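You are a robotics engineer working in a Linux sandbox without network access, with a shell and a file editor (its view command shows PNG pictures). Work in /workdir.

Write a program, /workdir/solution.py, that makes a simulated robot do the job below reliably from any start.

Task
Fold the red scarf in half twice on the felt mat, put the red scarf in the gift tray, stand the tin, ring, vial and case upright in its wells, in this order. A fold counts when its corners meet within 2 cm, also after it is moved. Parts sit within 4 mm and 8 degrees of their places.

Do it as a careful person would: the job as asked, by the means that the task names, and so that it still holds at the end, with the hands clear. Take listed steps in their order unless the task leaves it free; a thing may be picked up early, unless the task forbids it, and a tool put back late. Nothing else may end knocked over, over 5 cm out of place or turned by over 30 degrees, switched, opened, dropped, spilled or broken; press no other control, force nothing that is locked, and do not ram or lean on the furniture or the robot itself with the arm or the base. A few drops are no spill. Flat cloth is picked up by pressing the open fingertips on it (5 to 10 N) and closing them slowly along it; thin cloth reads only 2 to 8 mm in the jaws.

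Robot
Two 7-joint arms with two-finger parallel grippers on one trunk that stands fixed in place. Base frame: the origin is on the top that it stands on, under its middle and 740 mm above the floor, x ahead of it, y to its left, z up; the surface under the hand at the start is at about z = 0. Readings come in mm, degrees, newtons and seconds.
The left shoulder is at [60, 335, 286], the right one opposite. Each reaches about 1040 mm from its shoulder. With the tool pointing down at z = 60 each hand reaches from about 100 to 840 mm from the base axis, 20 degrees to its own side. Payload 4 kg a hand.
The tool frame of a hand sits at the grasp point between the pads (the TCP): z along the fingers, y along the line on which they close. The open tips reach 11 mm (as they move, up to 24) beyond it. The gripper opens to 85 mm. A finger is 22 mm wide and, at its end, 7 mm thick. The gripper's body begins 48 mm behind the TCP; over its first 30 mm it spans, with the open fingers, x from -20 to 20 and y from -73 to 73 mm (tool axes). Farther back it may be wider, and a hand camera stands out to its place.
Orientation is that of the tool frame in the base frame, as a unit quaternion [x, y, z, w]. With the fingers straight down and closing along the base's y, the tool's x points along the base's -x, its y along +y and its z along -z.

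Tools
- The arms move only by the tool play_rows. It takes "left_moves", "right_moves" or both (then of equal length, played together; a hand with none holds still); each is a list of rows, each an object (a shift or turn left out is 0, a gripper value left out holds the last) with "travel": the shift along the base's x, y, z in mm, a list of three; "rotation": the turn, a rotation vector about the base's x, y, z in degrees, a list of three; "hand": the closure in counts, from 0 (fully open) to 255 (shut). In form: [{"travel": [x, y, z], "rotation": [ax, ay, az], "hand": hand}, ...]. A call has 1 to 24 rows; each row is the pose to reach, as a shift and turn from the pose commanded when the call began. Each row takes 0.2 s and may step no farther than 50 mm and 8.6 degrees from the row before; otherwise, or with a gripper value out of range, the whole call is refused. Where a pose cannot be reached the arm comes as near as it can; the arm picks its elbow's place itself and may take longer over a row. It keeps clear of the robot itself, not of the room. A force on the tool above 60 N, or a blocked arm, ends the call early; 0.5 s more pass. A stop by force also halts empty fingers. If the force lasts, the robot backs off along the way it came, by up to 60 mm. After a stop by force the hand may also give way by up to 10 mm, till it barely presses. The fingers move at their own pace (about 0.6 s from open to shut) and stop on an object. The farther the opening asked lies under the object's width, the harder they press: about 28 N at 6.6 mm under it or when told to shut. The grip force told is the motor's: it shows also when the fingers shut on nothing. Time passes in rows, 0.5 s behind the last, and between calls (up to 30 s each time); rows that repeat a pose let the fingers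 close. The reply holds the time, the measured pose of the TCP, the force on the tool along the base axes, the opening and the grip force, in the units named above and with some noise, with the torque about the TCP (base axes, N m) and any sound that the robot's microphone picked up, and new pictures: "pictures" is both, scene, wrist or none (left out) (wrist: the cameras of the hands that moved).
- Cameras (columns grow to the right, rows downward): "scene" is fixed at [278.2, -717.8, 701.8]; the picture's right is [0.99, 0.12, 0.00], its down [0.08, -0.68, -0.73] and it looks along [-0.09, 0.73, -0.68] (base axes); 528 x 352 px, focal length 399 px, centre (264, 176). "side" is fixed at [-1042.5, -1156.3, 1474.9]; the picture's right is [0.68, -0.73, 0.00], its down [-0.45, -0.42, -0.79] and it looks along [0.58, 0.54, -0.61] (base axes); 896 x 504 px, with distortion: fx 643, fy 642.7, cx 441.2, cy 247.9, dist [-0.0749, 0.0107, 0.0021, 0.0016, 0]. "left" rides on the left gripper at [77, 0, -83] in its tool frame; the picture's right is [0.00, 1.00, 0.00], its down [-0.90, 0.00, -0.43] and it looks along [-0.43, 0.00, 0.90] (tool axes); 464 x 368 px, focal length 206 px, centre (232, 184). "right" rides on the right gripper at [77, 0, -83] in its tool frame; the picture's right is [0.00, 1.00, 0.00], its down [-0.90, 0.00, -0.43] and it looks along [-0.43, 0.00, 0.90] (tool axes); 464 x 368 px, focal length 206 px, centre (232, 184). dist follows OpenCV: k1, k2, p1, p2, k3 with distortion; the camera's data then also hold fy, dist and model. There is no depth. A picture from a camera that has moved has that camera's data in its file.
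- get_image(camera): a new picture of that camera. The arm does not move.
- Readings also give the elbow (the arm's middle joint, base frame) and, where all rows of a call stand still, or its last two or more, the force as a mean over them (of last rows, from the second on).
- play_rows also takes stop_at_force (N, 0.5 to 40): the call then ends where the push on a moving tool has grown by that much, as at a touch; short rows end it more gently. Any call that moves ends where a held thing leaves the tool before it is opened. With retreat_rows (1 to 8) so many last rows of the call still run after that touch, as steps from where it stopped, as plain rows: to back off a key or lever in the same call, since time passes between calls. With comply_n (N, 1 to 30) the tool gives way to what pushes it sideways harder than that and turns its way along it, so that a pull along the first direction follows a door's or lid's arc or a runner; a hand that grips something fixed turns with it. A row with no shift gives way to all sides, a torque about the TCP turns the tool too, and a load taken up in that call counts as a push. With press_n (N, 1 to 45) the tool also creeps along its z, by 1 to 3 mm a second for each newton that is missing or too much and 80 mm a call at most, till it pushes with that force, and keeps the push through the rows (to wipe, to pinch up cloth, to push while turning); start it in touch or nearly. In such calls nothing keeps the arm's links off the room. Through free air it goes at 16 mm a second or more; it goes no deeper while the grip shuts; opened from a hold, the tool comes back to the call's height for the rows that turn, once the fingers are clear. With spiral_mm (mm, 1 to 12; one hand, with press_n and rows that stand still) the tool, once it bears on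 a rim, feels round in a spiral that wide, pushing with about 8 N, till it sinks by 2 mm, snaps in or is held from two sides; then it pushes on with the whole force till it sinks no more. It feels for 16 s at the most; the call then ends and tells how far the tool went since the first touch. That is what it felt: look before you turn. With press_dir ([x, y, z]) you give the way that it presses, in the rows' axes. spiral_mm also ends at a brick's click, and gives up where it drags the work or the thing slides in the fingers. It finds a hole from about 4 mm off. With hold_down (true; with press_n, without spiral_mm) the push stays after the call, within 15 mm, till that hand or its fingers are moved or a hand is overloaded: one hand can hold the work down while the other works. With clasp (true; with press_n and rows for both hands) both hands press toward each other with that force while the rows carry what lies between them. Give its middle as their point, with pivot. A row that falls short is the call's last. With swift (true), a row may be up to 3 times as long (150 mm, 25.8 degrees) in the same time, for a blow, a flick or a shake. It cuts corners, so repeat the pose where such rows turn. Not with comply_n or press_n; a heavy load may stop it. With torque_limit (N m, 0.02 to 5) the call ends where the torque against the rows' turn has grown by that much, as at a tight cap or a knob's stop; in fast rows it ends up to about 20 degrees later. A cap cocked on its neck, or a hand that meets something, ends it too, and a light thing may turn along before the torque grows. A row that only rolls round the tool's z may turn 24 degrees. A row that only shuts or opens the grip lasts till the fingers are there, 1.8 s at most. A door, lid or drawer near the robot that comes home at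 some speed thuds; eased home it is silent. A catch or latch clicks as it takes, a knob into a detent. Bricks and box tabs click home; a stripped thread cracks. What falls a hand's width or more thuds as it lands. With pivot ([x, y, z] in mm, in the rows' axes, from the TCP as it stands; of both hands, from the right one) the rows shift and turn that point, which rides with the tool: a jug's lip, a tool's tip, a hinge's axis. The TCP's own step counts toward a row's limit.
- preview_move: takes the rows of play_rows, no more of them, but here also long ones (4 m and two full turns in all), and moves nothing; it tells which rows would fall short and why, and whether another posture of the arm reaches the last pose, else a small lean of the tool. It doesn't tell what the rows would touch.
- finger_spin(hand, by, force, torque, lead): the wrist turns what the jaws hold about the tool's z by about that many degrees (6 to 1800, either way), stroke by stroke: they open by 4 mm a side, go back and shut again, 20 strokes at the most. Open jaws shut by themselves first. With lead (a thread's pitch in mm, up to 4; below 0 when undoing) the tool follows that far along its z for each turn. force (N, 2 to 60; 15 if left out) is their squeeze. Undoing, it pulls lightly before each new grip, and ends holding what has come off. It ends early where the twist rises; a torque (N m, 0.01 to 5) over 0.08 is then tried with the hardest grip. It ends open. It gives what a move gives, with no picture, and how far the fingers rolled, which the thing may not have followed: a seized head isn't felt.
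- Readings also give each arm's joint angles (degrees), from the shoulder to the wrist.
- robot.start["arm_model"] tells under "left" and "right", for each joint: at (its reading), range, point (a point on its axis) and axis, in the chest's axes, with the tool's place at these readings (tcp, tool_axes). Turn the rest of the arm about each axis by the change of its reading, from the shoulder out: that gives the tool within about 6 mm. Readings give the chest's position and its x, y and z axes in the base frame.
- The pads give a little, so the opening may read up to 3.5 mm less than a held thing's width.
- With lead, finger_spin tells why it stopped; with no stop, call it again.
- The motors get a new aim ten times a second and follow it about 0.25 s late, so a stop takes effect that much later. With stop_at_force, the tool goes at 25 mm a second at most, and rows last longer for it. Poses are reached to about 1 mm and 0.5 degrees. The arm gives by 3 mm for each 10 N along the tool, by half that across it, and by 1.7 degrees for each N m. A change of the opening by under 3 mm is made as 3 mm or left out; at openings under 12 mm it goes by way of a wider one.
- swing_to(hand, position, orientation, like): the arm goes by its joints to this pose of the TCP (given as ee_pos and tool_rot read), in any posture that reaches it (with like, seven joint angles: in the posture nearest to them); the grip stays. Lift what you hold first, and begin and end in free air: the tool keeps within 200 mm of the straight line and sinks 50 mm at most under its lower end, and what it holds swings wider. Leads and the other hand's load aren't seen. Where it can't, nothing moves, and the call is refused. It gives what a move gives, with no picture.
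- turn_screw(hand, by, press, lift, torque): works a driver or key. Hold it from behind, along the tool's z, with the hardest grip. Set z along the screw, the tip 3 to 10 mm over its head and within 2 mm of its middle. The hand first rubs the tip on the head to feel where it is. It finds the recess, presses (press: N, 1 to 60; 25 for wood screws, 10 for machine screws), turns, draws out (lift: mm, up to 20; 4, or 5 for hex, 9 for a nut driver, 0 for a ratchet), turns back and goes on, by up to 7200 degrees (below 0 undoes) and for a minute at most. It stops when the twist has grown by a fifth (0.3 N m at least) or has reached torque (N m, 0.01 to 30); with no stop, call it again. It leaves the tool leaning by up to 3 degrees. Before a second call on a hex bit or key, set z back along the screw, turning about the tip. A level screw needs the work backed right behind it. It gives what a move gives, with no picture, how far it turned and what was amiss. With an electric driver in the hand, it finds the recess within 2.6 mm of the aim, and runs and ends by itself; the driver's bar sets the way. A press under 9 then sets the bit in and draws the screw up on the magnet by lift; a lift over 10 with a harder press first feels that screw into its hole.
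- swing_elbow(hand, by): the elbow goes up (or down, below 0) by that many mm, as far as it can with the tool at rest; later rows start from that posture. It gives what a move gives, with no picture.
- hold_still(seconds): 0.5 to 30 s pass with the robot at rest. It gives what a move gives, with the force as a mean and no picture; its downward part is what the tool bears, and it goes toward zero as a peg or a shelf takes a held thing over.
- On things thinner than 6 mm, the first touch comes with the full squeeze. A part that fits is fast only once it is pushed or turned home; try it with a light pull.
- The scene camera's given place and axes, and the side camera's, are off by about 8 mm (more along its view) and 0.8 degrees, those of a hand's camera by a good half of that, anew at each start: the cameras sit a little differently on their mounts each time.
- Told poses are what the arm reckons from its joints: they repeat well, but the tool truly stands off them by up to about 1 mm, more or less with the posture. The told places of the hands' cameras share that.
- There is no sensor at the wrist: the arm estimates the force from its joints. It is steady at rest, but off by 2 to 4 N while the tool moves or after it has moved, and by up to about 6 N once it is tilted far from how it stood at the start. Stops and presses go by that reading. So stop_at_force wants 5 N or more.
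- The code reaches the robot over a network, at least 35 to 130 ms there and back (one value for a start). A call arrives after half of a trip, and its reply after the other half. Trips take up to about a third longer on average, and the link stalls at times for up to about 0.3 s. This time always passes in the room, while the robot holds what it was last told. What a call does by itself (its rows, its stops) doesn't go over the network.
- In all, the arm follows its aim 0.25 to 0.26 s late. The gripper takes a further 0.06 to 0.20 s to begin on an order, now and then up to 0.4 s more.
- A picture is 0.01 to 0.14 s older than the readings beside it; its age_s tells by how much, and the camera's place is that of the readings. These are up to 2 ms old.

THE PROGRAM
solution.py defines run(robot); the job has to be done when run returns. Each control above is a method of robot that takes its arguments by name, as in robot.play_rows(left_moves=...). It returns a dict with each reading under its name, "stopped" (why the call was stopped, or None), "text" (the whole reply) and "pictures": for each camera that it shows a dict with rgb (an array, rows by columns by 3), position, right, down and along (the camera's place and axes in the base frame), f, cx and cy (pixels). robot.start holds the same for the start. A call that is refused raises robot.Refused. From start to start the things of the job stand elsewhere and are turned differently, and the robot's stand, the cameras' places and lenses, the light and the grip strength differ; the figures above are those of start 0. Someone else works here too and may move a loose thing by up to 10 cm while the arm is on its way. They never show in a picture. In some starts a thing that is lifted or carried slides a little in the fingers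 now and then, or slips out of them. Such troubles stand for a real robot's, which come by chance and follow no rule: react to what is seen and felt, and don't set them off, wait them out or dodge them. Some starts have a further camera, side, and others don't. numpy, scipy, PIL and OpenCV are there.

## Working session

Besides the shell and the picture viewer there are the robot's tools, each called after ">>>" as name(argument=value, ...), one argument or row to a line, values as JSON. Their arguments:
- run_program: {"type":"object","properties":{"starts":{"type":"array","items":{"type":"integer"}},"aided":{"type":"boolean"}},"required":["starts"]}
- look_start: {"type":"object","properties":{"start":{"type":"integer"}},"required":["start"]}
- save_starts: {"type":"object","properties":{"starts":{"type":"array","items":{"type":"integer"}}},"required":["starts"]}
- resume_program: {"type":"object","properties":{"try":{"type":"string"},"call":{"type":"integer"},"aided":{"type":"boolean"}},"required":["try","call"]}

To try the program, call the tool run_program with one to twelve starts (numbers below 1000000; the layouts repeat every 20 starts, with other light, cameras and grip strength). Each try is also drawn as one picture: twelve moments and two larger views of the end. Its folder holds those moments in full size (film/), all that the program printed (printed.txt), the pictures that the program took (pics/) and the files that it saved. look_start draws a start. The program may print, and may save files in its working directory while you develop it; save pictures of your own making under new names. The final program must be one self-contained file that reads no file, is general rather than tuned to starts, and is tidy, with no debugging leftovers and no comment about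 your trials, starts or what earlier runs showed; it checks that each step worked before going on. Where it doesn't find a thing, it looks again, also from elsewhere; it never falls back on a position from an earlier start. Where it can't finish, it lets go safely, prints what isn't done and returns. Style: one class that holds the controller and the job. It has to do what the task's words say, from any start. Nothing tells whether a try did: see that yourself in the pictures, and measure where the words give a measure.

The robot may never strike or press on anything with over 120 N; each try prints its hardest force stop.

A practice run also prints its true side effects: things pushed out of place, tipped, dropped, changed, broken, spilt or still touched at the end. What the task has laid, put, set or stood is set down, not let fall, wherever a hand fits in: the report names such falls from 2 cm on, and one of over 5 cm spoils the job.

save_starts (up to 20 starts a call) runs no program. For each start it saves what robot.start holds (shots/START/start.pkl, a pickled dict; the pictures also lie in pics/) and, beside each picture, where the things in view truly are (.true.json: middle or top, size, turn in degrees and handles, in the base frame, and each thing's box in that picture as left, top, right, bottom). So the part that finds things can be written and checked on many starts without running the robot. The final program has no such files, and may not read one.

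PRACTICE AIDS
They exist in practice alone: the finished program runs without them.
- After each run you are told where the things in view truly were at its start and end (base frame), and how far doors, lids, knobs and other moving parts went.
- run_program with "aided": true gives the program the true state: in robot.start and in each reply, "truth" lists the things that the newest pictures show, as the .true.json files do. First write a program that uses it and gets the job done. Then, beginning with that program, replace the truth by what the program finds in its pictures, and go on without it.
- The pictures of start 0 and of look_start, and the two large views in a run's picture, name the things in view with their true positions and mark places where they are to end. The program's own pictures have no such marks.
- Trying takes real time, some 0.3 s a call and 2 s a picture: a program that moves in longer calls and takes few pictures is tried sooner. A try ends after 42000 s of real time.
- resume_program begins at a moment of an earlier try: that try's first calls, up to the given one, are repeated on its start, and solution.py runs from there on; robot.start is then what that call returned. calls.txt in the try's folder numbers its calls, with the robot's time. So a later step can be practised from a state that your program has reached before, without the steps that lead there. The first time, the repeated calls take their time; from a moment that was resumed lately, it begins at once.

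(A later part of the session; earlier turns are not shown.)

```bash
cd /workdir && cat dev/p4_parts.py
```

```text
    # ------------------------------------------------------------------ handling the parts

    def well(self, name):
        return self.insert[:2] + self.turned([PARTS[name][2], 0], self.insert[5])

    def study_wells(self):
        """Measures the insert from two sides and notes which parts stand in their wells. Gives the views."""
        for _ in range(3):
            self.rise("right", 130.0)
            above = self.within("right", self.insert[:2] + self.turned([10, 0], self.insert[5]), 240, 640)
            views = [self.view_from("right", above, 130.0, yaw + self.insert[5]) for yaw in (270, 180)]
            if all(views):
                pose, support = self.fit(views, "insert", self.snap(views[0], "insert", self.insert, 12)[0])
                if support > 0.45:
                    self.insert = pose
                    seated = [name for name in PARTS if name in self.done + [self.astray] and self.seated(name, views)]
                    self.done = [step for step in self.done if step not in PARTS] + seated
                    return views
            self.find_tray()
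        raise RuntimeError("the wells cannot be made out")

    def seated(self, name, views):
        """Whether a part stands on the floor of its well."""
        home = np.r_[self.well(name), WELL_FLOOR, 0, 0, self.insert[5]]
        pose, support = self.fit(views, name, home, free=(0, 1, 2), reaches=(4, 3, 2))
        self.report(name, home, pose, support)
        return support > 0.6 and np.linalg.norm(pose[:2] - home[:2]) < 3.5 and pose[2] < WELL_FLOOR + 3.6

    def report(self, *args):
        pass

    def search(self, name, mistaken):
        """Looks at the table round the tray, from one place after the other, until the part seems to show."""
        def fresh(place):
            return all(np.linalg.norm(place - other) > 25 for other in mistaken)

        self.rise("right", 200.0)
        best = LIKELY
        for offset in ((120, -70), (-60, -110), (260, -110), (60, 90), (-200, -80), (330, 60)):
            point = self.within("right", self.insert[:2] + self.turned(offset, self.insert[5]), 320, 600)
            view = np.linalg.norm(point) > 230 and self.view_from(
                "right", point, 330.0, 180.0 + self.bearing(point - self.shoulder["right"][:2]))
            if not view:
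                continue
            for other in PARTS:
                if other not in self.done:
                    pose, support = self.find_part(view, other, fresh)
                    if support > (best if other == name else SURE[other] + 0.1):
                        self.loose[other], best = pose, support if other == name else best
            if best > SURE[name] + 0.1:
                break
        return name in self.loose

    def holding(self, name, foot, yaw, tilt):
        """The pose of the hand that holds a part with its foot here: the fingers leave its lowest 10 mm free."""
        rot = self.tool(yaw, tilt)
        c, s = self.heading(abs(tilt))
        return foot + (10.5 + 11 * s + 8 * c) * UP - (self.tip(PARTS[name][0]) - 8) * rot.apply(UP), rot

    def crowding(self, name, pos, rot):
        """How near the open hand comes to the other parts, the tray and the robot's own posts; 0 when clear."""
        half = PARTS[name][0] / 2 + OPEN_BY / 2 + 4
        balls = np.array([[x, s * half, 14, 5] for x in (-7, 7) for s in (-1, 1)]
                         + [[0, s * 55, -62, 24] for s in (-1, 1)] + [[84, s * 12, -86, 16] for s in (-1, 1)], float)
        spots = pos + rot.apply(balls[:, :3])
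        posts = [(pose[:2], PARTS[other][0] * (0.7 if other == "case" else 0.5), PARTS[other][1])
                 for other, pose in self.loose.items() if other != name]
        posts += [(self.shoulder["right"][:2], 55, 400), (self.chest[:2], 60, 900)]
        gaps = [np.maximum(np.linalg.norm(spots[:, :2] - place, axis=1) - radius, spots[:, 2] - top)
                for place, radius, top in posts]
        x, y = self.turned(spots[:, :2] - self.insert[:2], -self.insert[5]).T
        gaps.append(np.max([np.abs(x) - 109, np.abs(y - 107) - 150, spots[:, 2] - 30], 0))
        return float(np.clip(10 + balls[:, 3] - np.min(gaps, 0), 0, None).sum())

    def plan(self, name, pose, ruled_out):
        """Yaw at the part, yaw at the well and the tilt kept between them, so that the part stays upright."""
        def awkward(foot, yaw, tilt):
            pos, rot = self.holding(name, foot, yaw, tilt)
            twist = (yaw - self.bearing(self.wrist("right", pos, rot))) % 360
            return 10 * (self.strain("right", pos, rot) + max(0, abs(twist - 180) - 160))

        seat = np.r_[self.well(name), WELL_FLOOR]
        plans = []
        for tilt in range(0, 37, 3):
            drop = min((self.insert[5] + a for a in (180, 0)), key=lambda yaw: awkward(seat, yaw, tilt))
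            for yaw in (pose[5] + np.arange(0, 360, 90) if name == "case" else np.arange(0, 360, 15)):
                if all(abs((yaw - other + 180) % 360 - 180) > 20 for other in ruled_out):
                    cost = (tilt + awkward(seat, drop, tilt) + awkward(pose[:3], yaw, tilt)
                            + 3 * self.crowding(name, *self.holding(name, pose[:3], yaw, tilt))
                            + 6 * abs(self.heading(yaw - self.insert[5])[0]) + 0.01 * abs(yaw % 360 - 200))
                    plans.append((cost, yaw, drop, tilt))
        if not plans:
            raise RuntimeError(f"the hand cannot get at the {name}")
        return min(plans)[1:]

    def approach(self, name):
        """Comes down over a part, look by look, following it if it is moved. Gives the grasp that fits, or None."""
        mistaken, ruled_out, plan, planned, level = [], [], None, None, 0
        for _ in range(24):
            if name not in self.loose and not self.search(name, mistaken):
                return None
            pose = self.loose[name]
            if plan is None or np.linalg.norm(pose[:2] - planned[:2]) > 8:
                plan, planned, level = self.plan(name, pose, ruled_out), pose, 0
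            yaw, drop, tilt = plan
            yaw += (pose[5] - planned[5] + 45) % 90 - 45
            pos, rot = self.holding(name, pose[:3], yaw, tilt)
            if level == len(HOVERS):
                return pose, yaw, drop, tilt
            self.rise("right", pos[2] + HOVERS[level])
            if not self.travel("right", pos + HOVERS[level] * UP, rot, grip=PARTS[name][0] + OPEN_BY):
                ruled_out.append(yaw)
                plan = None
                continue
            seen, support = self.find_part(self.look("right"), name, lambda place: np.linalg.norm(place - pose[:2]) < 130)
            self.report(name, pose, seen, support)
            if support < SURE[name]:
                if level == 0:
                    mistaken.append(pose[:2])
                del self.loose[name]
                plan, ruled_out = None, []
                continue
            self.loose[name] = seen
            level += np.linalg.norm(seen[:2] - pose[:2]) < (8 if level == 0 else 2.5)
        return None

    def holds(self, name):
        return abs(self.width("right") - PARTS[name][0] + 1.5) < 3.5 and self.now["right_grip_force"] > 6

    def in_hand(self, name, foot, turn):
        """Measures how far the held part has slid down. Gives its foot in the tool's frame; None if gone or askew."""
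        view, rot = self.look("right"), self.ori("right")
        if not self.holds(name):
            return None
        expected = np.r_[self.pos("right") + rot.apply(foot), 0, 0, self.bearing(rot.apply([0, 1, 0])) + turn]
        pose, support = max((self.fit([view], name, expected - [0, 0, slid, 0, 0, 0], free=(2,))
                             for slid in (0, 4, 8, 12)), key=lambda found: found[1])
        self.report(name, expected, pose, support)
        return rot.inv().apply(pose[:3] - self.pos("right")) if support > 0.3 else None

    def set_down(self):
        """Lowers the hand until what it holds, or a finger, bears on something, and lets go."""
        if self.now["right_grip_force"] > 6 and self.width("right") > 10:
            self.move({"right": [np.r_[self.pos("right")[:2], 22.0]]}, step=4.0, stop_at_force=6.0)
        self.grip(["right"], self.width("right") + 7)
        self.move({"right": [self.pos("right") + 30 * UP]}, step=10.0)

    def pick(self, name, pose, yaw, tilt):
        """Grips a part and lifts it. Gives its foot in the tool's frame, or None."""
        width = PARTS[name][0]
        pos, rot = self.holding(name, pose[:3], yaw, tilt)
        self.move({"right": [(pos + (HOVERS[-1] - 4) * UP, rot)]})
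        if self.move({"right": [(pos, rot)]}, step=6.0, stop_at_force=8.0):
            self.grip(["right"], width - np.interp(self.strength["right"], (20, 32), (9, 2)))
            if self.holds(name):
                foot = self.ori("right").inv().apply(pose[:3] - self.pos("right")) * (1, 0, 1)
                self.move({"right": [pos + CARRY * UP]}, step=12.0)
                held = self.in_hand(name, foot, 0.0)
                if held is not None and np.linalg.norm(held - foot) < 4:
                    return foot
                self.set_down()
        self.grip(["right"], width + OPEN_BY)
        return None

    def carry(self, name, foot, place, rot):
        """Takes the held part over a place, as low as the things on its way allow. Tells whether it arrives."""
        way = np.array([pos[:2] for pos, _ in self.orbit("right", np.r_[place, CARRY] - rot.apply(foot), rot, 20.0)])
        tops = [CARRY - 12]
        for other, (width, height, _) in PARTS.items():
            at = self.well(other) if other in self.done else self.loose.get(other, way[0])[:2]
            if other != name and np.linalg.norm(way - at, axis=1).min() < 0.7 * (width + PARTS[name][0]) + 15:
                tops.append(height + WELL_FLOOR * (other in self.done))
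        goal = np.r_[place, max(tops) + 12] - rot.apply(foot)
        self.rise("right", goal[2])
        return self.move({"right": self.orbit("right", goal, rot, 20.0)}) and self.holds(name)

    def seat(self, name, foot, rot):
        """Sets the part that is held over its well into it, and lets go."""
        def hand(z):
            return np.r_[self.well(name), z] - rot.apply(foot), rot

        self.move({"right": [hand(INSERT_TOP + 20)]}, step=12.0)
        held = self.in_hand(name, foot, 0.0)
        if held is not None and np.linalg.norm(held - foot) > 3:
            foot = held
        if self.holds(name):
            self.move({"right": [hand(INSERT_TOP + 6)]}, step=12.0)
            self.move({"right": [hand(WELL_FLOOR - 1.5)]}, step=2.0, stop_at_force=6.0)
        if self.holds(name) and self.pos("right")[2] > hand(INSERT_TOP - 3)[0][2]:
            self.rows({"right": [{}] * 3}, press_n=10.0, press_dir=[0, 0, -1], spiral_mm=4.0)
        clear = np.r_[self.turned([0, max(0.0, PARTS[name][0] - 32) / 9], self.insert[5]), 0.5]     # of the tray's wall
        self.rows({"right": [{"hand": self.counts(PARTS[name][0] + 5), "travel": clear.tolist()}] * 3})
        self.move({"right": [self.pos("right") + 36 * UP]}, step=9.0)

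    def stand(self, name, views):
        """One try at standing a part in its well."""
        grasp = self.approach(name)
        if grasp is None:
            raise RuntimeError(f"the {name} is not in sight")
        pose, yaw, drop, tilt = grasp
        foot = self.pick(name, pose, yaw, tilt)
        if foot is None:
            return
        self.astray, rot = name, self.tool(drop, tilt)
        del self.loose[name]
        if self.carry(name, foot, self.well(name), rot):
            self.seat(name, foot, rot)
        else:
            self.set_down()

    def stand_parts(self):
        for _ in range(14):
            views = self.study_wells()
            waiting = [name for name in PARTS if name not in self.done]
            if not waiting:
                return
            self.stand(waiting[0], views)
        raise RuntimeError("the parts do not stay in their wells")

    # ------------------------------------------------------------------ the job

    def let_go(self):
        """Sets down whatever a hand still holds, opens the jaws and lifts the hands."""
        for side in SIDES:
            try:
                if self.now[side + "_grip_force"] > 5 and self.width(side) > 0.25:
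                    self.move({side: [np.r_[self.pos(side)[:2], 30.0]]}, step=10.0, stop_at_force=8.0)
                self.grip([side], min(85.0, self.width(side) + 25))
                self.rise(side, 200.0)
            except self.robot.Refused as refusal:
                print(f"The {side} hand could not be cleared: {refusal}")

    def work(self):
        try:
            self.survey()
            crease, angle = self.fold_once()
            self.done.append("first fold")
            corner = self.fold_again(crease, angle)
            self.done.append("second fold")
            self.stow_scarf(corner, angle)
            self.done.append("scarf in the tray")
            self.stand_parts()
            self.rise("right", 220.0)
            print("The scarf lies folded in the tray and the four parts stand in their wells.")
        except (RuntimeError, self.robot.Refused) as trouble:
            self.let_go()
            missing = [step for step in ("first fold", "second fold", "scarf in the tray", *PARTS)
                       if step not in self.done]
            print(f"Stopped: {trouble}. Not done: {', '.join(missing)}.")


def run(robot):
    Job(robot).work()
```

```bash
cd /workdir && cat dev/p2_vision.py
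```

```text
    # ------------------------------------------------------------------ pictures

    @staticmethod
    def develop(picture):
        """A view: the picture's tones and the camera as the arm tells it."""
        rgb = np.asarray(picture["rgb"], np.float32)
        logs = np.log(cv2.GaussianBlur(rgb, (0, 0), 0.6) + 6)
        return {"tones": np.dstack([logs.mean(2), logs[..., 0] - logs[..., 1], logs[..., 2] - logs[..., 1]]),
                "redness": rgb[..., 0] - rgb[..., 1],
                "told": (np.array(picture["position"], float),
                         np.array([picture[k] for k in ("right", "down", "along")], float).T),
                "f": picture["f"], "centre": np.array([picture["cx"], picture["cy"]]) - 0.5}

    @staticmethod
    def mounted(view, mount):
        """The view with its camera corrected by a shift and a turn on its mount."""
        eye, axes = view["told"]
        return dict(view, eye=eye + axes @ mount[:3], axes=axes @ Rot.from_rotvec(np.radians(mount[3:])).as_matrix())

    def look(self, side):
        view = self.develop(self.rows({side: [{}]}, pictures="wrist")["pictures"][side])
        if side not in self.cast:
            self.learn_cast(side, view)
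        view["tones"] -= self.cast.get(side, 0.0)
        return self.mounted(view, self.mount[side])

    def learn_cast(self, side, view):
        """Takes the colour cast of a camera and the light from the felt round the scarf, once that shows."""
        scarf = self.cloth(view)
        felt = cv2.dilate(scarf, np.ones((25, 25), np.uint8)) > cv2.dilate(scarf, np.ones((9, 9), np.uint8))
        if scarf.sum() > 3000:
            self.cast[side] = (np.median(view["tones"][felt], 0) - FELT) * (RED + BLUE)

    @staticmethod
    def project(view, points):
        local = (points - view["eye"]) @ view["axes"]
        return view["f"] * local[..., :2] / np.maximum(local[..., 2:], 1e-3) + view["centre"]

    @staticmethod
    def ground(view, pixels, z):
        """Where the rays through these pixels meet the level z; rays that do not go down end far away."""
        rays = np.c_[(pixels - view["centre"]) / view["f"], np.ones(len(pixels))] @ view["axes"].T
        return view["eye"][:2] + rays[:, :2] * (z - view["eye"][2]) / np.minimum(rays[:, 2:], -1e-3)

    @staticmethod
    def sample(image, pixels):
        """Values between the pixels; NaN outside the picture."""
        if image.ndim == 3:
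            return np.stack([Job.sample(image[..., k], pixels) for k in range(3)], -1)
        return map_coordinates(image, [pixels[..., 1], pixels[..., 0]], order=1, cval=np.nan)

    @staticmethod
    def heading(angle):
        return np.array([np.cos(np.radians(angle)), np.sin(np.radians(angle))])

    @staticmethod
    def bearing(vector):
        return float(np.degrees(np.arctan2(vector[1], vector[0])))

    @staticmethod
    def turned(vectors, angle):
        c, s = Job.heading(angle)
        return np.asarray(vectors, float) @ np.array([[c, s], [-s, c]])

    # ------------------------------------------------------------------ seeing the scarf

    @staticmethod
    def cloth(view):
        """Mask of the largest red patch, with the dots of its pattern filled."""
        tones = view["tones"]
        red = ((tones[..., 1] > 0.65) & (tones[..., 2] > -0.25)).astype(np.uint8)
        red = cv2.morphologyEx(red, cv2.MORPH_CLOSE, np.ones((9, 9), np.uint8))
        patches = cv2.findContours(red, cv2.RETR_EXTERNAL, cv2.CHAIN_APPROX_NONE)[0]
        mask = np.zeros_like(red)
        if patches:
            cv2.drawContours(mask, [max(patches, key=cv2.contourArea)], 0, 1, -1)
        return mask

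    def hem(self, view):
        """Pixels, to a fraction, at which the scarf borders on the mat."""
        contours = cv2.findContours(self.cloth(view), cv2.RETR_EXTERNAL, cv2.CHAIN_APPROX_NONE)[0]
        if not contours or len(contours[0]) < 40:
            return np.empty((0, 2))
        border = contours[0][:, 0].astype(float)
        along = np.roll(border, -4, 0) - np.roll(border, 4, 0)
        outward = np.c_[-along[:, 1], along[:, 0]] / np.maximum(np.linalg.norm(along, axis=1), 1e-6)[:, None]
        probes = border[:, None] + np.arange(-3, 3.01, 0.5)[:, None] * outward[:, None]
        redness, tones = self.sample(view["redness"], probes), self.sample(view["tones"], probes)
        inner, outer = redness[:, :3].max(1), redness[:, -1]
        on_mat = ((tones[:, -1, 0] > tones[:, 0, 0] - 0.35) & (tones[:, -1, 1] < 0.25) & (tones[:, -1, 2] > -0.35)
                  & (inner - outer > 20))
        share = np.clip((redness - outer[:, None]) / np.maximum(inner - outer, 1)[:, None], 0, 1)
        return (border + (0.5 * share[:, 3:].sum(1) - 1.75)[:, None] * outward)[on_mat]

    def flat_scarf(self, views):
        """Rough middle and angle of the flat scarf, or None unless all of it shows."""
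        points = np.vstack([self.ground(v, self.hem(v), MAT) for v in views]).astype(np.float32)
        if len(points) < 100:
            return None
        middle, size, angle = cv2.minAreaRect(points)
        if np.abs(np.array(size) - SCARF).max() > 30:
            return None
        return np.r_[middle, (angle + 45) % 90 - 45]

    def calibrate(self, views, square):
        """Finds the camera's mount and the scarf's square that agree best with its hem in all views."""
        hems = [self.hem(v)[::2] for v in views]

        def misfit(x):
            points = np.vstack([self.ground(self.mounted(v, x[:6]), h, MAT) for v, h in zip(views, hems)])
            return np.r_[np.abs(self.turned(points - x[6:8], -x[8])).max(1) - x[9] / 2, x[:3] / 5, x[3:6] / 0.5]

        rough = least_squares(misfit, np.r_[np.zeros(6), square, SCARF], loss="soft_l1", f_scale=5)
        fine = least_squares(misfit, rough.x, loss="cauchy", f_scale=0.6)
        errors = np.split(np.abs(fine.fun[:-6]), np.cumsum([len(h) for h in hems])[:-1])
        return fine.x[:6], fine.x[6:9], max(np.percentile(e, 70) for e in errors if len(e))

    # ------------------------------------------------------------------ seeing rigid things
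    # A thing is drawn as edge points: place, direction, and the mix of tones that rises by 1 to the right of it.

    @staticmethod
    def arc(radius, z, rise, middle=(0.0, 0.0), toward=0.0, span=360.0, count=32):
        angles = np.radians(toward + ((np.arange(count) + 0.5) / count - 0.5) * span)
        c, s = np.cos(angles), np.sin(angles)
        return np.c_[middle[0] + radius * c, middle[1] + radius * s, np.full(count, z), -s, c, np.zeros(count),
                     np.tile(rise, (count, 1))]

    @staticmethod
    def stroke(start, end, rise, count=8):
        start, span = np.array(start, float), np.subtract(end, start)
        return np.c_[start + np.linspace(0.14, 0.86, count)[:, None] * span,
                     np.tile(np.r_[span / np.linalg.norm(span), rise], (count, 1))]

    def flanks(self, radius, height, toward, rise):
        """The two sides of an upright cylinder that is seen from this bearing; the tones rise inward."""
        flank = radius * self.heading(toward + 90)
        return np.vstack([self.stroke(np.r_[flank, height], np.r_[flank, 0], rise, 6),
                          self.stroke(np.r_[-flank, 0], np.r_[-flank, height], rise, 6)])

    def square(self, side, z, rises, middle=(0.0, 0.0)):
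        corners = [np.r_[self.heading(90 * k - 45) * side / 2 ** 0.5 + middle, z] for k in range(5)]
        return np.vstack([self.stroke(a, b, rise, 10) for a, b, rise in zip(corners, corners[1:], rises)])

    def drawing(self, name, eye):
        """The edges of a thing, in its own frame, that a camera at eye sees."""
        if name == "tin":
            return np.vstack([self.arc(24.1, 25.0, -BLUE / 0.13 - LIGHT / 0.3), self.arc(20.5, 25.0, -RED / 0.08)])
        near = self.bearing(eye)
        if name == "ring":
            return np.vstack([self.arc(10.55, 26.3, LIGHT / 0.3, count=24), self.flanks(16.2, 25, near, (RED - BLUE) / 0.1),
                              self.arc(15.2, 1.0, (BLUE - RED) / 0.15, toward=near, span=170, count=12),
                              self.arc(16.2, 25.0, (BLUE - RED) / 0.08, toward=near + 180, span=170, count=6)])
        if name == "vial":
            return np.vstack([self.arc(8.6, 31.3, (-RED - 0.2 * LIGHT) / 0.2, toward=near, span=130, count=16),
                              self.arc(9.85, 41.4, -LIGHT / 0.15, toward=near, span=170, count=12),
                              self.flanks(11.1, 30, near, -(RED + 0.2 * LIGHT) / 0.15)])
        if name == "case":
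            walls = [eye[:2] @ self.heading(90 * k) > 22 + 0.05 * eye[2] for k in range(4)]
            return self.square(44.0, 29.0, [-LIGHT / 0.3 if shows else (RED - BLUE) / 0.35 for shows in walls])
        edges = [self.stroke((106, 41.4, INSERT_TOP), (-106, 41.4, INSERT_TOP), (LIGHT - RED) / 0.3, 24)]
        for part, (width, _, place) in PARTS.items():
            if part in self.done:
                seat = np.r_[place, 0, WELL_FLOOR, np.zeros(6)]
                edges.append(self.drawing(part, eye - seat[:3]) + seat)
            elif part == self.astray:
                continue
            elif part == "case":
                edges.append(self.square(width + 2, INSERT_TOP, [LIGHT / 0.12] * 4, (place, 0)))
            else:
                edges.append(self.arc(width / 2 + 1, INSERT_TOP, LIGHT / 0.12, (place, 0)))
        return np.vstack(edges)

    @staticmethod
    def attitude(pose):
        return Rot.from_euler("zyx", pose[:2:-1], degrees=True)

    def seen_edges(self, view, name, pose):
        return self.drawing(name, self.attitude(pose).inv().apply(view["eye"] - pose[:3]))

    def imaged(self, view, edges, pose):
        """Pixels of the edge points of a thing at this pose, and the normals there."""
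        turn = self.attitude(pose).as_matrix().T
        points = edges[:, :3] @ turn + pose[:3]
        pixels = self.project(view, points)
        along = self.project(view, points + 0.5 * edges[:, 3:6] @ turn) - pixels
        return pixels, np.c_[-along[:, 1], along[:, 0]] / np.maximum(np.linalg.norm(along, axis=1), 1e-9)[:, None]

    def contrast(self, view, edges, pixels, normals):
        step = self.sample(view["tones"], pixels + normals) - self.sample(view["tones"], pixels - normals)
        return np.nan_to_num((step * edges[:, 6:]).sum(-1))

    def snap(self, view, name, pose, reach):
        """Slides a thing's drawing over the picture by up to reach pixels; gives the best pose and its support."""
        edges = self.seen_edges(view, name, pose)
        pixels, normals = self.imaged(view, edges, pose)
        grid = np.arange(-reach, reach + 0.1, max(1.0, reach / 8))
        shifts = np.stack(np.meshgrid(grid, grid), -1).reshape(-1, 2)
        support = np.clip(self.contrast(view, edges, pixels + shifts[:, None], normals), -1, 1).mean(1)
        level = pose[2] + edges[:, 2].mean()
        anchor = self.project(view, np.r_[pose[:2], level])
        place = self.ground(view, anchor + shifts[[support.argmax()]], level)[0]
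        return np.r_[place, pose[2:]], support.max()

    def fit(self, views, name, pose, free=None, reaches=(4, 2)):
        """Draws a thing onto the nearest edges in the views; gives its pose and the share of it that shows."""
        pose = np.array(pose, float)
        free = list(free or ((0, 1, 5) if name in ("case", "insert") else (0, 1)))
        for reach in reaches:
            matches = []
            for view in views:
                edges = self.seen_edges(view, name, pose)
                pixels, normals = self.imaged(view, edges, pose)
                steps = np.arange(-reach - 0.5, reach + 0.51, 0.5)
                rise = self.contrast(view, edges, pixels + steps[:, None, None] * normals, normals)
                best = (rise * np.exp(-0.5 * (steps[:, None] / reach) ** 2))[1:-1].argmax(0) + 1
                before, peak, after = (rise[best + k, np.arange(len(best))] for k in (-1, 0, 1))
                nudge = np.clip(0.25 * (after - before) / np.maximum(2 * peak - before - after, 1e-6), -0.5, 0.5)
                matches.append((view, edges, pixels + (steps[best] + nudge)[:, None] * normals, normals,
                                np.sqrt(np.clip(peak, 0, 1))))

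            def misfit(change, start=pose, matches=matches):
                trial = start.copy()
                trial[free] += change
                return np.concatenate([((self.imaged(v, e, trial)[0] - found) * n).sum(1) * weight
                                       for v, e, found, n, weight in matches] + [change / 100])

            pose[free] += least_squares(misfit, np.zeros(len(free)), loss="cauchy", f_scale=reach / 5).x
        rises = [self.contrast(v, e, *self.imaged(v, e, pose)) for v, e, *_ in matches]
        return pose, float(np.clip(np.concatenate(rises), -1, 1).mean())

    def find_insert(self, view):
        """Pose of the purple insert, its y toward the tray's bay, or None."""
        tones = view["tones"]
        purple = ((tones[..., 1] > 0.17) & (tones[..., 1] < 0.55) & (tones[..., 2] > 0.11)).astype(np.uint8)
        purple = cv2.morphologyEx(purple, cv2.MORPH_OPEN, np.ones((3, 3), np.uint8))
        for patch in cv2.findContours(purple, cv2.RETR_EXTERNAL, cv2.CHAIN_APPROX_NONE)[0]:
            points = self.ground(view, patch[:, 0].astype(float), INSERT_TOP).astype(np.float32)
            middle, size, angle = cv2.minAreaRect(points)
            if 180 < max(size) < 230 and 50 < min(size) < 100:
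                angle += 90 * (size[1] > size[0])
                starts = [self.snap(view, "insert", np.r_[middle, 0, 0, 0, (a + 180) % 360 - 180], 8)[0]
                          for a in (angle, angle + 180)]
                pose, support = max((self.fit([view], "insert", p) for p in starts), key=lambda found: found[1])
                if support > 0.35:
                    return pose
        return None

    def in_tray_frame(self, points):
        return self.turned(points[..., :2] - self.insert[:2], -self.insert[5])

    def on_table(self, place):
        """Whether a part could stand here: round the tray, clear of it and of the robot's posts."""
        x, y = self.in_tray_frame(place)
        return (abs(x) < 450 and -300 < y < 260 and not (abs(x) < 115 and -50 < y < 262)
                and min(np.linalg.norm(place - post[:2]) for post in (self.chest, self.shoulder["right"])) > 60)

    def blobs(self, view, name, level):
        """Places, on this level, of the patches that have a part's colour and size; the clearest first."""
        tone, size, _, reds, blues = CUES[name]
        size *= view["f"] / (view["eye"][2] - level)
        cue = (view["tones"] @ tone).astype(np.float32)
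        peaks = cv2.GaussianBlur(cue, (0, 0), 0.5 * size) - cv2.GaussianBlur(cue, (0, 0), 1.2 * size)
        _, red, blue = cv2.split(cv2.GaussianBlur(view["tones"], (0, 0), 1.0))
        tinted = (reds[0] < red) & (red < reds[1]) & (blues[0] < blue) & (blue < blues[1])
        rows, columns = np.nonzero((peaks == maximum_filter(peaks, 7)) & (peaks > 0.02) & tinted)
        return self.ground(view, np.c_[columns, rows][np.argsort(-peaks[rows, columns])].astype(float), level)

    def find_part(self, view, name, allowed):
        """Pose and support of the likeliest upright part at the places on the table that are allowed."""
        reach = round(12 * view["f"] / (view["eye"][2] - CUES[name][2]))
        yaws = range(0, 90, 10) if name == "case" else (0,)
        places = [place for place in self.blobs(view, name, CUES[name][2]) if self.on_table(place) and allowed(place)]
        starts = [self.snap(view, name, np.r_[place, 0, 0, 0, yaw], reach)
                  for place in places[:36 // len(yaws)] for yaw in yaws]
        fits = [self.fit([view], name, pose) for pose, _ in sorted(starts, key=lambda start: -start[1])[:3]]
        return max(fits, key=lambda found: found[1], default=(None, 0.0))
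```

```bash
cd /workdir && cat dev/p3_cloth.py; cat dev/wrap.py; cat dev/full_wrapper.py; cat cl.sh pl.sh dev/cl.sh dev/pl.sh 2>/dev/null
```

```text
    # ------------------------------------------------------------------ finding the work

    def survey(self):
        """Finds the scarf and the tray, and learns from the scarf's hem how each camera sits on its hand."""
        self.grip(SIDES, 0, 0)
        self.strength = {side: self.now[side + "_grip_force"] for side in SIDES}
        for side in SIDES:
            self.rise(side, 330.0)
        self.grip(SIDES, 85.0)
        for side, sign in SIDES.items():
            if not self.swing(side, *self.leaning(side, [380.0, sign * 270.0, 400.0], 180.0)):
                raise RuntimeError(f"the {side} hand cannot get over the table")
        views = {side: [self.look(side)] for side in SIDES}
        square = self.flat_scarf(views["left"] + views["right"])
        for side, point in (("left", (420, 100)), ("left", (420, 480)), ("right", (420, -100)), ("right", (420, -480))):
            if square is None:
                views[side] += filter(None, [self.view_from(side, point, 400.0, 180.0)])
                square = self.flat_scarf(views[side][-1:])
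        if square is None:
            raise RuntimeError("the flat scarf is not in sight")
        self.scarf = {side: square for side in SIDES}
        self.park("right")
        for side in SIDES:
            self.study_scarf(side, views[side])
            self.park(side)
        self.find_tray(self.mounted(views["right"][0], self.mount["right"]))

    def study_scarf(self, side, views):
        sign = SIDES[side]
        for _ in range(3):
            middle, angle = self.scarf[side][:2], self.scarf[side][2]
            for offset, z, yaw, reach in (((0, 0), 340, 180, 590), ((0, 150), 200, 180 + 90 * sign, 620),
                                          ((110, 160), 140, 180, 660), ((-90, 120), 220, 180 - 90 * sign, 620)):
                point = self.within(side, middle + self.turned([offset[0], sign * offset[1]], angle), 220, reach)
                views = views + list(filter(None, [self.view_from(side, point, z, yaw + angle)]))
            mount, square, error = self.calibrate(views, self.scarf[side])
            if error < 1.5 and len(views) > 2:
                self.mount[side], self.scarf[side] = mount, square
                return
            views, self.scarf[side] = [], square
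        raise RuntimeError("the views of the scarf do not agree")

    def find_tray(self, view=None):
        """Finds the insert from above, then measures its wells from two sides."""
        rough = view and self.find_insert(view)
        for point in ((380, -200), (330, -450), (250, -650), (520, -400)):
            if rough is None:
                view = self.view_from("right", point, 380.0, 180.0)
                rough = view and self.find_insert(view)
        if rough is None:
            raise RuntimeError("the gift tray is not in sight")
        self.insert = rough

    # ------------------------------------------------------------------ handling cloth

    def press(self, rows, force):
        self.rows(rows, press_n=force, press_dir=[0, 0, -1])

    def shut(self, sides):
        """Shuts the jaws on cloth. Jaws that stall on the mat are eased off it until they bite."""
        self.grip(sides, 0)
        for _ in range(4):
            sides = [side for side in sides if self.now[side + "_grip_force"] < 0.7 * self.strength[side]]
            if sides:
                self.rows({side: [{"travel": [0, 0, 2.0], "hand": 255}] * 4 for side in sides})

    def squeeze(self, sides, start, end, force, rows=1):
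        """Changes the opening while the fingertips stay pressed on the mat."""
        self.press({side: [{"hand": self.counts(w), "travel": [0, 0, self.tip(w) - self.tip(start)]}
                           for w in np.linspace(start, end, rows + 1)[1:]] for side in sides}, force)

    def ridge(self, side, outward):
        """How deep the hem is notched between the fingers, as it is where the cloth has risen between them."""
        view = self.look(side)
        along, out = np.meshgrid(np.arange(-36.0, 37.0), np.arange(-5.0, 40.0, 0.5), indexing="ij")
        points = self.pos(side)[:2] + self.turned(np.dstack([out, along]), outward)
        tones = self.sample(view["tones"], self.project(view, np.dstack([points, np.full(out.shape, MAT)])))
        hem, along = np.where((tones[..., 1] > 0.55) & (tones[..., 2] > -0.3), out, -5.0).max(1), along[:, 0]
        beside = np.abs(along) > 20
        return (np.polyval(np.polyfit(along[beside], hem[beside], 1), along) - hem)[np.abs(along) < 8].max()

    def pinch(self, spots, angle):
        """Presses the open fingertips on at each hand's spot by an edge and closes them on a ridge of cloth."""
        empty = list(spots)
        force = float(np.clip(1.45 * np.mean(list(self.strength.values())), 22, 42))    # more would slow the jaws
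        for attempt in range(4):
            landing = MAT + 1.3 + self.tip(SPAN)
            turn = {side: self.tool(angle + 180 + 90 * SIDES[side] + BIAS + 2 * attempt) for side in empty}
            if not self.move({side: [(np.r_[spots[side], landing + above], turn[side]) for above in (20, 0)]
                              for side in empty}, grip=SPAN):
                raise RuntimeError("the fingers cannot get down to the scarf")
            self.press({side: [{}] * 4 for side in empty}, force)
            self.squeeze(empty, SPAN, 15.0, force)
            self.press({side: [{}] * 3 for side in empty}, 8.0)
            risen = [side for side in empty if self.ridge(side, angle + 90 * SIDES[side]) > 2.3 or attempt > 1]
            flat = [side for side in empty if side not in risen]
            if risen:
                self.squeeze(risen, 15.0, 4.5, 8.0)
                self.shut(risen)
            if flat:
                self.squeeze(flat, 15.0, SPAN, 6.0, rows=4)
            empty = flat + [side for side in risen if self.width(side) < 1.0]
            if not empty:
                return
            self.move({side: [self.pos(side) + 20 * UP] for side in empty})
        raise RuntimeError("the fingers get no hold of the scarf")

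    def carry_cloth(self, paths, step):
        """Moves hands that hold cloth. A stop for a lost load counts only if the jaws are empty too."""
        rows = self.spaced(paths, step)
        for _ in range(4):
            arrived = self.follow(rows)
            if min(self.width(side) for side in paths) < 0.25:
                raise RuntimeError("the scarf slipped out of the fingers")
            if arrived:
                return
            side = next(iter(paths))
            passed = int(np.argmin([np.linalg.norm(row[side][0] - self.pos(side)) for row in rows]))
            rows = self.spaced({side: [row[side] for row in rows[passed:]] for side in paths}, 49.0)
        raise RuntimeError("the hands cannot carry the scarf on")

    def cloth_outline(self, view, z):
        """The scarf's outline on the level z."""
        contours = cv2.findContours(self.cloth(view), cv2.RETR_EXTERNAL, cv2.CHAIN_APPROX_NONE)[0]
        if not contours or len(contours[0]) < 40:
            raise RuntimeError("the scarf is not where it was laid")
        return self.ground(view, contours[0][:, 0].astype(float), z)

    @staticmethod
    def corner(outline, signs):
        """Where the outermost edges meet at the corner that points along these signs of x and y."""
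        points = outline * signs
        tip = points[points.sum(1).argmax()]
        return points[np.linalg.norm(points - tip, axis=1) < 25].max(0) * signs

    def fold_once(self):
        """Lifts the scarf by the middles of two opposite edges and lays it down halved. Both hands keep hold."""
        middle, angle = self.scarf["left"][:2], self.scarf["left"][2]
        spots = {side: self.scarf[side][:2] + self.turned([0, sign * PINCH], self.scarf[side][2])
                 for side, sign in SIDES.items()}
        for side, sign in SIDES.items():
            if not self.travel(side, np.r_[spots[side], 130.0], self.tool(angle + 180 + 90 * sign)):
                raise RuntimeError("the scarf's edge is out of reach")
        self.pinch(spots, angle)

        def both(waypoints):
            return {side: [self.leaning(side, np.r_[point + self.turned([0, sign * HALF], angle), z],
                                        angle + 180 + 90 * sign, angle + 90) for point, z in waypoints]
                    for side, sign in SIDES.items()}

        hang = middle + self.turned([590.0 - middle[0], np.clip(100.0 - middle[1], -25, 110)], angle)
        self.carry_cloth(both([(middle, 100), (middle, 235), ((middle + hang) / 2, 235), (hang, 235)]), 35.0)
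        self.rows({side: [{}] * 5 for side in SIDES})
        back = -self.heading(angle)
        self.carry_cloth(both([(hang + back * run, z) for run, z in ((30, 222), (55, 190), (255, 50), (280, 36))]), 25.0)
        return hang + back * 280, angle

    def fold_again(self, crease, angle):
        """The left hand turns its end of the crease over onto the other one. Gives the open corner, roughly."""
        def at(x, y, z):
            return np.r_[crease + self.turned([x, y], angle), z]

        self.grip(["right"], 26.0)
        self.move({"right": [at(-5, -HALF, 110)]})
        half = self.turned(self.outline_from(at(150, -100, 240), angle) - crease, -angle)
        far, near = self.corner(half, (1, 1)), self.corner(half, (1, -1))
        shift = np.clip(self.flip_shift(far, near), -25, 25)
        self.travel("right", *self.leaning("right", at(110, -HALF - 300, 240), 180.0))
        path = []
        for bearing, elevation, radius, roll in FLIP:
            out, up = radius * self.heading(elevation)
            rot = (Rot.from_rotvec(np.r_[self.heading(bearing + angle), 0] * np.radians(roll))
                   * self.tool(180.0 + angle + bearing - LEAD * self.heading(bearing)[0]))
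            point = at(*(out * self.heading(bearing) + shift * (90 - bearing) / 180), MAT + 0.5 + up)
            path.append((point - 16 * rot.apply(UP), rot))
        self.carry_cloth({"left": path}, 25.0)
        self.grip(["left"], 26.0)
        self.move({"left": [self.pos("left") + 70 * UP]})
        return at(*near, 0)[:2]

    def outline_from(self, pos, angle):
        view = self.view_from("right", self.within("right", pos[:2], 250, 660), pos[2], 180.0 + angle)
        if view is None:
            raise RuntimeError("the right hand cannot get over the scarf to look at it")
        return self.cloth_outline(view, MAT + 1)

    def flip_shift(self, far, near):
        """Where the hand has to end so that the far corners come down just past the near ones: lifting draws them in."""
        ahead, aside = near[0] - far[0] + 8.5, far[1] + near[1]
        return 0.8 * ahead, 0.8 * (aside - ahead)

    def open_edge(self, corner, angle):
        """The open corner of the twice folded scarf, and from there the end of the edge where the creases lie."""
        self.rise("left", 130.0)
        self.travel("left", *self.leaning("left", np.r_[corner + self.turned([-130, 260], angle), 200.0], 270.0 + angle))
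        outline = self.turned(self.outline_from(np.r_[corner + self.turned([-110, 20], angle), 160.0], angle), -angle)
        corner = self.corner(outline, (1, -1))
        x, y = (outline - corner).T
        end = x[y < 45].min() + 3
        return self.turned(corner, angle), np.array([end, y[x < end + 40].min()])

    def raise_edge(self, corner, angle):
        """The left hand takes the two creases and lifts the edge, so that the four corners rise from the mat."""
        def at(x, y, z):
            return np.r_[corner + self.turned([x, y], angle), z]

        def jaws(width, above=0.0):
            return at(end[0] + depth - width / 2, end[1] + 15, MAT + 2.5 + above + self.tip(width))

        for depth in (48.0, 58.0, 68.0):
            corner, end = self.open_edge(corner, angle)
            span = depth + 14
            if not (self.travel("right", at(-10, -130, 130), self.tool(110.0 + angle, 10.0))
                    and self.travel("left", jaws(span, 70), self.tool(270.0 + angle), grip=span)
                    and self.move({"left": [jaws(span, 15), jaws(span, 1)]}, step=25.0)):
                raise RuntimeError("the hands cannot get at the folded scarf")
            self.press({"left": [{}] * 4}, 8.0)
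            self.press({"left": [{"hand": self.counts(w), "travel": (jaws(w) - jaws(span)).tolist()}
                                 for w in np.linspace(span, 7, 8)[1:]]}, 8.0)
            self.shut(["left"])
            start, outward = self.pos("left"), np.r_[self.heading(225.0 + angle), 0]
            arm = (start - at(0, 0, 0)) @ outward
            path = [(start + (arm + 16 * f) * (self.heading(63 * f) @ [outward, UP]) - arm * outward,
                     self.tool(270.0 + angle + 17 * f, 12 * f)) for f in np.linspace(0, 1, 7)]
            self.move({"left": path[1:]}, step=15.0)
            bare = at(0, 0, MAT) + np.pad(self.turned(np.mgrid[-130:-70:3, 8:26:3].reshape(2, -1).T, angle), [(0, 0), (0, 1)])
            view = self.look("right")
            if self.width("left") > 0.25 and self.red_share(view, bare) < 0.3:
                outline = self.cloth_outline(view, 13.0)
                return outline[np.argmax(outline @ self.heading(angle - 45))]
            self.move({"left": path[::-1]}, step=15.0)
            self.grip(["left"], 30.0)
        raise RuntimeError("the fingers do not get both creases of the scarf")

    def red_share(self, view, points):
        tones = self.sample(view["tones"], self.project(view, points))
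        return np.mean((tones[:, 1] > 0.65) & (tones[:, 2] > -0.25))

    def take_corners(self, corner, angle):
        """The right hand closes on the four raised corners, its lower finger gliding in under them."""
        inward, aside = np.r_[self.heading(135.0 + angle), 0], np.r_[self.heading(225.0 + angle), 0]
        lean = Rot.from_rotvec(np.cross(UP, aside) * np.radians(20))
        rot = lean * self.tool(135.0 + angle, 44.0)

        def jaws(width, above=0.0):
            lower = np.r_[corner, MAT + 11 + above] + 29 * inward + 0.6 * width * aside
            return lower - lean.apply(aside) * width / 2 - rot.apply(UP) * self.tip(width)

        if not self.move({"right": [(jaws(56, 70) - 50 * inward, rot), jaws(56, 25) - 25 * inward, jaws(56)]},
                         step=25.0, grip=56.0):
            raise RuntimeError("the right hand cannot get at the scarf's corners")
        self.rows({"right": [{"hand": self.counts(w), "travel": (jaws(w) - jaws(56)).tolist()}
                             for w in (46, 36, 26, 16, 6, 0)]})
        if self.width("right") < 1.0:
            raise RuntimeError("the fingers get no hold of the scarf's corners")

    def abreast(self, middle, z, bearing, half, roll):
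        """Poses of the hands that hold an edge of this bearing. They lean apart, and farther where their reach asks."""
        along, across = np.r_[self.heading(bearing), 0], np.r_[self.heading(bearing - 90), 0]
        poses = {}
        for side, least, most in (("left", 22, 41), ("right", 5, 33)):
            tip = np.r_[middle, z] + SIDES[side] * half * along
            tilts, rolls = np.radians(np.mgrid[least:most, -40:41].reshape(2, -1, 1))
            wrists = tip + (WRIST + self.tip(0)) * (SIDES[side] * np.sin(tilts) * along
                                                    + np.cos(tilts) * (np.sin(rolls) * across + np.cos(rolls) * UP))
            reach = np.linalg.norm(wrists - self.shoulder[side], axis=1)
            room = np.min([np.linalg.norm((wrists - post)[:, :2], axis=1)
                           for post in (self.chest, *self.shoulder.values())], 0)
            cramp = np.max([NEAR - reach, reach - FAR, 200 - room, 0 * reach], 0)
            best = np.argmin(cramp + ((rolls - np.radians(roll)) ** 2 + tilts ** 2)[:, 0] * 30)
            rot = (Rot.from_rotvec(along * rolls[best]) * Rot.from_rotvec(-SIDES[side] * across * tilts[best])
                   * self.tool(bearing + 45 + 45 * SIDES[side]))
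            poses[side] = tip - self.tip(0) * rot.apply(UP), rot
        return poses

    def stow_scarf(self, corner, angle):
        """Both hands lift the folded scarf by its open edge and lay it flat in the bay."""
        def carry(stations, step):
            poses = [self.abreast(middle, z, bearing, half, roll) for middle, z, bearing, roll in stations]
            self.carry_cloth({side: [pose[side] for pose in poses] for side in SIDES}, step)

        self.take_corners(self.raise_edge(corner, angle), angle)
        left, right = (self.pos(side) + self.tip(0) * self.ori(side).apply(UP) for side in SIDES)
        half, bearing = np.linalg.norm(left - right) / 2 + 2, self.bearing(left - right) % 360
        start = (left + right)[:2] / 2 + 35 * self.heading(bearing - 90)
        carry([((start + (left + right)[:2] / 2) / 2, 115, bearing, 0), (start, HANG, bearing, 0)], 25.0)
        ahead, square = self.heading(self.insert[5]), 90.0 + self.insert[5]
        bay = self.insert[:2] + self.turned([0, BAY - 12], self.insert[5])
        way = bay + LAY[0][0] * ahead - start
        carry([(start + way * f, HANG, bearing + (square - bearing) * min(1, 1.5 * f), 0)
               for f in np.linspace(0, 1, 9)[1:]], 30.0)
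        self.rows({side: [{}] * 4 for side in SIDES})
        carry([(bay + run * ahead, z, square, roll) for run, z, roll in LAY], 18.0)
        self.release(ahead)
        self.park("left")
        view = self.view_from("right", self.within("right", bay, 260, 640), 220.0, 180.0)
        x, y = self.in_tray_frame(self.cloth_outline(view, 10.0)).T
        self.report_bay(x, y)
        if np.abs(x).max() > 118 or np.abs(y - BAY).max() > 118:
            raise RuntimeError("the scarf does not lie inside the tray's bay")

    def release(self, ahead):
        self.grip(SIDES, 12, 22)
        self.move({side: [self.pos(side) + np.r_[run * ahead, up] for run, up in ((-18, 4), (-22, 25), (-10, 60), (20, 110))]
                   for side in SIDES}, step=14.0)

    def report_bay(self, x, y):
        pass

"""Logging subclass for practice runs; the truth is only written down, never used."""
import os,time,pickle,sys,traceback,numpy as np
from PIL import Image
import core
from core import *
_f=open('log.txt','w')
def log(*a): _f.write(' '.join(str(x) for x in a)+'\n'); _f.flush()
import re
START=int((re.findall(r'start(\d+)',os.getcwd()) or [0])[-1])
def ri(v): return str(np.round(np.array(v,float)).astype(int).tolist()).replace(' ','')
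def r1(v): return str(np.round(np.array(v,float),1).tolist()).replace(' ','')
NAMES=dict(tin='hair pin tin',ring='wooden scarf ring',vial='glitter vial',case='brooch case')
SKIP={'call','rows','follow','move','press','grip','travel','round_shoulder','swing','rise','view_from','look','carry_cloth','carry','<listcomp>','<dictcomp>','<genexpr>'}
class W(Job):
    n=0
    def __init__(s,robot):
        super().__init__(robot); s.truth={}; s.note(robot.start); s.last={}
    def note(s,o):
        for x in o.get('truth',[]) or []: s.truth[x['name']+('_top' if 'top' in x else '')]=dict(x,n=s.n)
    def tag(s):
        f=sys._getframe(2)
        while f.f_code.co_name in SKIP: f=f.f_back
        return f.f_code.co_name
    def call(s,name,**k):
        t=time.time(); s.n+=1; tag=s.tag()
        try: o=super().call(name,**k)
        except s.robot.Refused as e:
            log(f'[{s.n} {tag} {name}] REFUSED',e); raise
        line=f"[{s.n} {tag} {name.replace('play_rows','')}] r{time.time()-t:.0f} t={o.get('clock')}"
        for h in SIDES:
            if h+'_moves' in k or k.get('hand')==h: line+=f" {h[0]}{r1(o[h+'_ee_pos'])} F{ri(o[h+'_contact_force'])} w{o[h+'_width']} g{o[h+'_grip_force']:.0f} q{ri(o[h+'_joint angles'])}"
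        s.note(o)
        for x in o.get('truth',[]) or []:
            if x['name']=='red scarf': d=f" S{ri(x['own_corners'])} top{x['top_z']:.0f} op{x['lies_open']}"
            elif x['name'] in NAMES.values() or (x['name']=='gift tray' and 'centre' in x): d=f" {x['name'].split()[-1]}{ri(x['centre'])}y{x['yaw']:.0f}t{x['tilt']:.0f}"
            else: continue
            if s.last.get(x['name'])!=d: line+=d; s.last[x['name']]=d
        log(line,*[l for l in o['text'].split('\n') if not l.startswith(('clock','left_','right_','chest','left joints allow','right joints allow','left mean','right mean','picture'))])
        for cam,p in (o.get('pictures') or {}).items():
            f=f'v{s.n:03d}_{tag}_{cam}'; Image.fromarray(np.asarray(p['rgb'],np.uint8)).save(f+'.png')
            pickle.dump({**{a:b for a,b in p.items() if a!='rgb'},'ee':o.get(cam+'_ee_pos'),'rot':o.get(cam+'_tool_rot'),'w':o.get(cam+'_width'),'truth':s.truth,'mount':s.mount.get(cam),'cast':s.cast.get(cam),'insert':s.insert,'done':list(s.done),'astray':s.astray},open(f+'.pkl','wb'))
        return o
    def corners(s): return np.array(s.truth['red scarf']['own_corners']) if 'red scarf' in s.truth else None
    def spread(s,name,ref=None):
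        C=s.corners()
        if C is None: return
        t=s.truth['red scarf']; D=max(np.linalg.norm(C[i]-C[j]) for i in range(4) for j in range(i))
        log('R',name,ri(C[:,:2]-(C[:,:2].mean(0) if ref is None else ref)),'z',ri(C[:,2]),'max',round(D),'top',round(t['top_z']),'op',t['lies_open'])
    def study_scarf(s,side,views):
        super().study_scarf(side,views); log('R scarf',side,r1(s.scarf[side]),'mount',r1(s.mount[side]))
    def ridge(s,h,o):
        r=super().ridge(h,o); log('R ridge',h,round(r,1),s.width(h)); return r
    def pinch(s,spots,*a):
        log('R var',s.strength['left'],s.strength['right']); super().pinch(spots,*a); log('R pinch',[s.width(h) for h in spots],'g',[s.now[h+'_grip_force'] for h in spots])
    def intool(s,name):
        C=s.corners()
        if C is None: return
        T=s.ori('right').inv().apply(C-s.pos('right')); D=max(np.linalg.norm(C[i]-C[j]) for i in range(4) for j in range(i))
        log('R',name,ri(T[:,[0,2]]),'max',round(D),'w',s.width('left'),s.width('right'),'mid',ri(np.array(s.truth['red scarf']['centre'])-(s.pos('left')+s.pos('right'))/2))
    def open_edge(s,*a):
        r=super().open_edge(*a); s.spread('flip '+ri(r[1]),r[0]); s.c=r[0]; return r
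    def red_share(s,*a):
        r=super().red_share(*a); s.spread(f'lifted {r:.2f} w{s.width("left")}',s.c); return r
    def take_corners(s,*a):
        log('R lifted tip',ri(a[0]-s.c))
        super().take_corners(*a); s.intool('held')
    def release(s,ahead):
        s.intool(f'laid v{START%2}')
        if START%2==0: return super().release(ahead)
        side=s.turned(ahead,90); go=lambda h,W,step=14.: s.move({h:[s.pos(h)+np.r_[a*ahead+b*side,up] for a,b,up in W]},step=step)
        s.grip(['left'],12,26); go('left',((-4,12,3),(-4,16,30),(15,40,110)))
        go('right',((-5,-9,-2),),4.); s.grip(['right'],12,22); go('right',((-14,-4,2),(-16,-4,25),(-5,0,60),(25,0,110)))
    def report_bay(s,x,y): log('R bay',ri([x.min(),x.max(),y.min()-BAY,y.max()-BAY]))
    def cloth_only(s):
        try:
            s.survey(); O,a=s.fold_once(); s.stow_scarf(s.fold_again(O,a),a)
        except (RuntimeError,s.robot.Refused) as e: s.let_go(); print(e)
    def fold_once(s):
        O,a=super().fold_once(); C=s.corners()
        if C is not None: log('R lay1',ri(C[:,:2]-O),'d',ri((C[0]-C[3])[:2]),ri((C[1]-C[2])[:2]))
        return O,a
    def flip_shift(s,far,near,*a):
        r=super().flip_shift(far,near,*a); log('R seen',r1(far),r1(near),'shift',r1(r)); return r
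    def stow_scarf(s,*a):
        try: super().stow_scarf(*a)
        finally: s.spread('tray')
    def study_wells(s):
        v=super().study_wells(); tr=s.truth.get('gift tray'); out=[]
        for name in PARTS:
            t=s.truth.get(NAMES[name])
            if t and tr and (name in s.done or name==s.astray): out.append(f"{name}{'+' if name in s.done else '-'}{ri(np.array(t['centre'])-np.r_[tr['centre'][:2]+s.turned([PARTS[name][2],-107],tr['yaw']+90),8+PARTS[name][1]/2])}t{t['tilt']:.0f}")
        log('R wells',r1(s.insert[[0,1,5]]),*out); return v
    def plan(s,name,*a):
        r=super().plan(name,*a); log('R plan',name,ri(a[0][:2]),ri(r)); return r
    def report(s,name,expected,pose,support):
        t=s.truth.get(NAMES[name])
        log('R',sys._getframe(1).f_code.co_name,name,'seen',r1((pose-expected)[:3]) if pose is not None else None,round(support,2),*(['true',r1(np.array(t['centre'])-[0,0,PARTS[name][1]/2]-expected[:3]),'tilt',t['tilt']] if t else []))
    def let_go(s):
        log('R FAIL',traceback.format_exc().strip().split('\n')[-1]); super().let_go()
    def parts_only(s):
        try:
            s.survey(); s.stand_parts()
            s.rise('right',220.)
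        except (RuntimeError,s.robot.Refused) as e: s.let_go(); print(e)
import sys; sys.path.insert(0,'/workdir/dev')
from wrap import *
def run(robot): W(robot).work()
python3 lg.py $1 '^R (var|ridge|pinch|lay1|flip|lifted|held|laid|bay|tray|FAIL)' | sed 's/ op 0.*//; s/^R //; s/^lay1 .* d /lay1 /; s/RuntimeError: //; s/ g \[.*//' | awk '/^==/{printf "\n%s",$2; next} /^(var|pinch|lay1)/{$1=""; printf "%s;",$0; next} /^ridge/{printf " %s%s",substr($2,1,1),$3; next} /^bay/{printf " %s",$0; next} {printf "\n   %s",$0}'; echo
for f in runs/$1_start*/log.txt; do s=${f#*start}; s=${s%/*}; echo "$s: $(grep -c '^R plan' $f) plans $(grep -c ' search \].* t=' $f) search $(grep -c 'left the tool' $f) slips $(grep -c spiral $f) spiral; $(grep '^R wells' $f | head -1 | cut -d' ' -f3) $(grep '^R wells' $f | tail -1 | cut -d' ' -f3-) $(grep -E 'FAIL|REFUSED' $f | cut -c1-120)"; done
```

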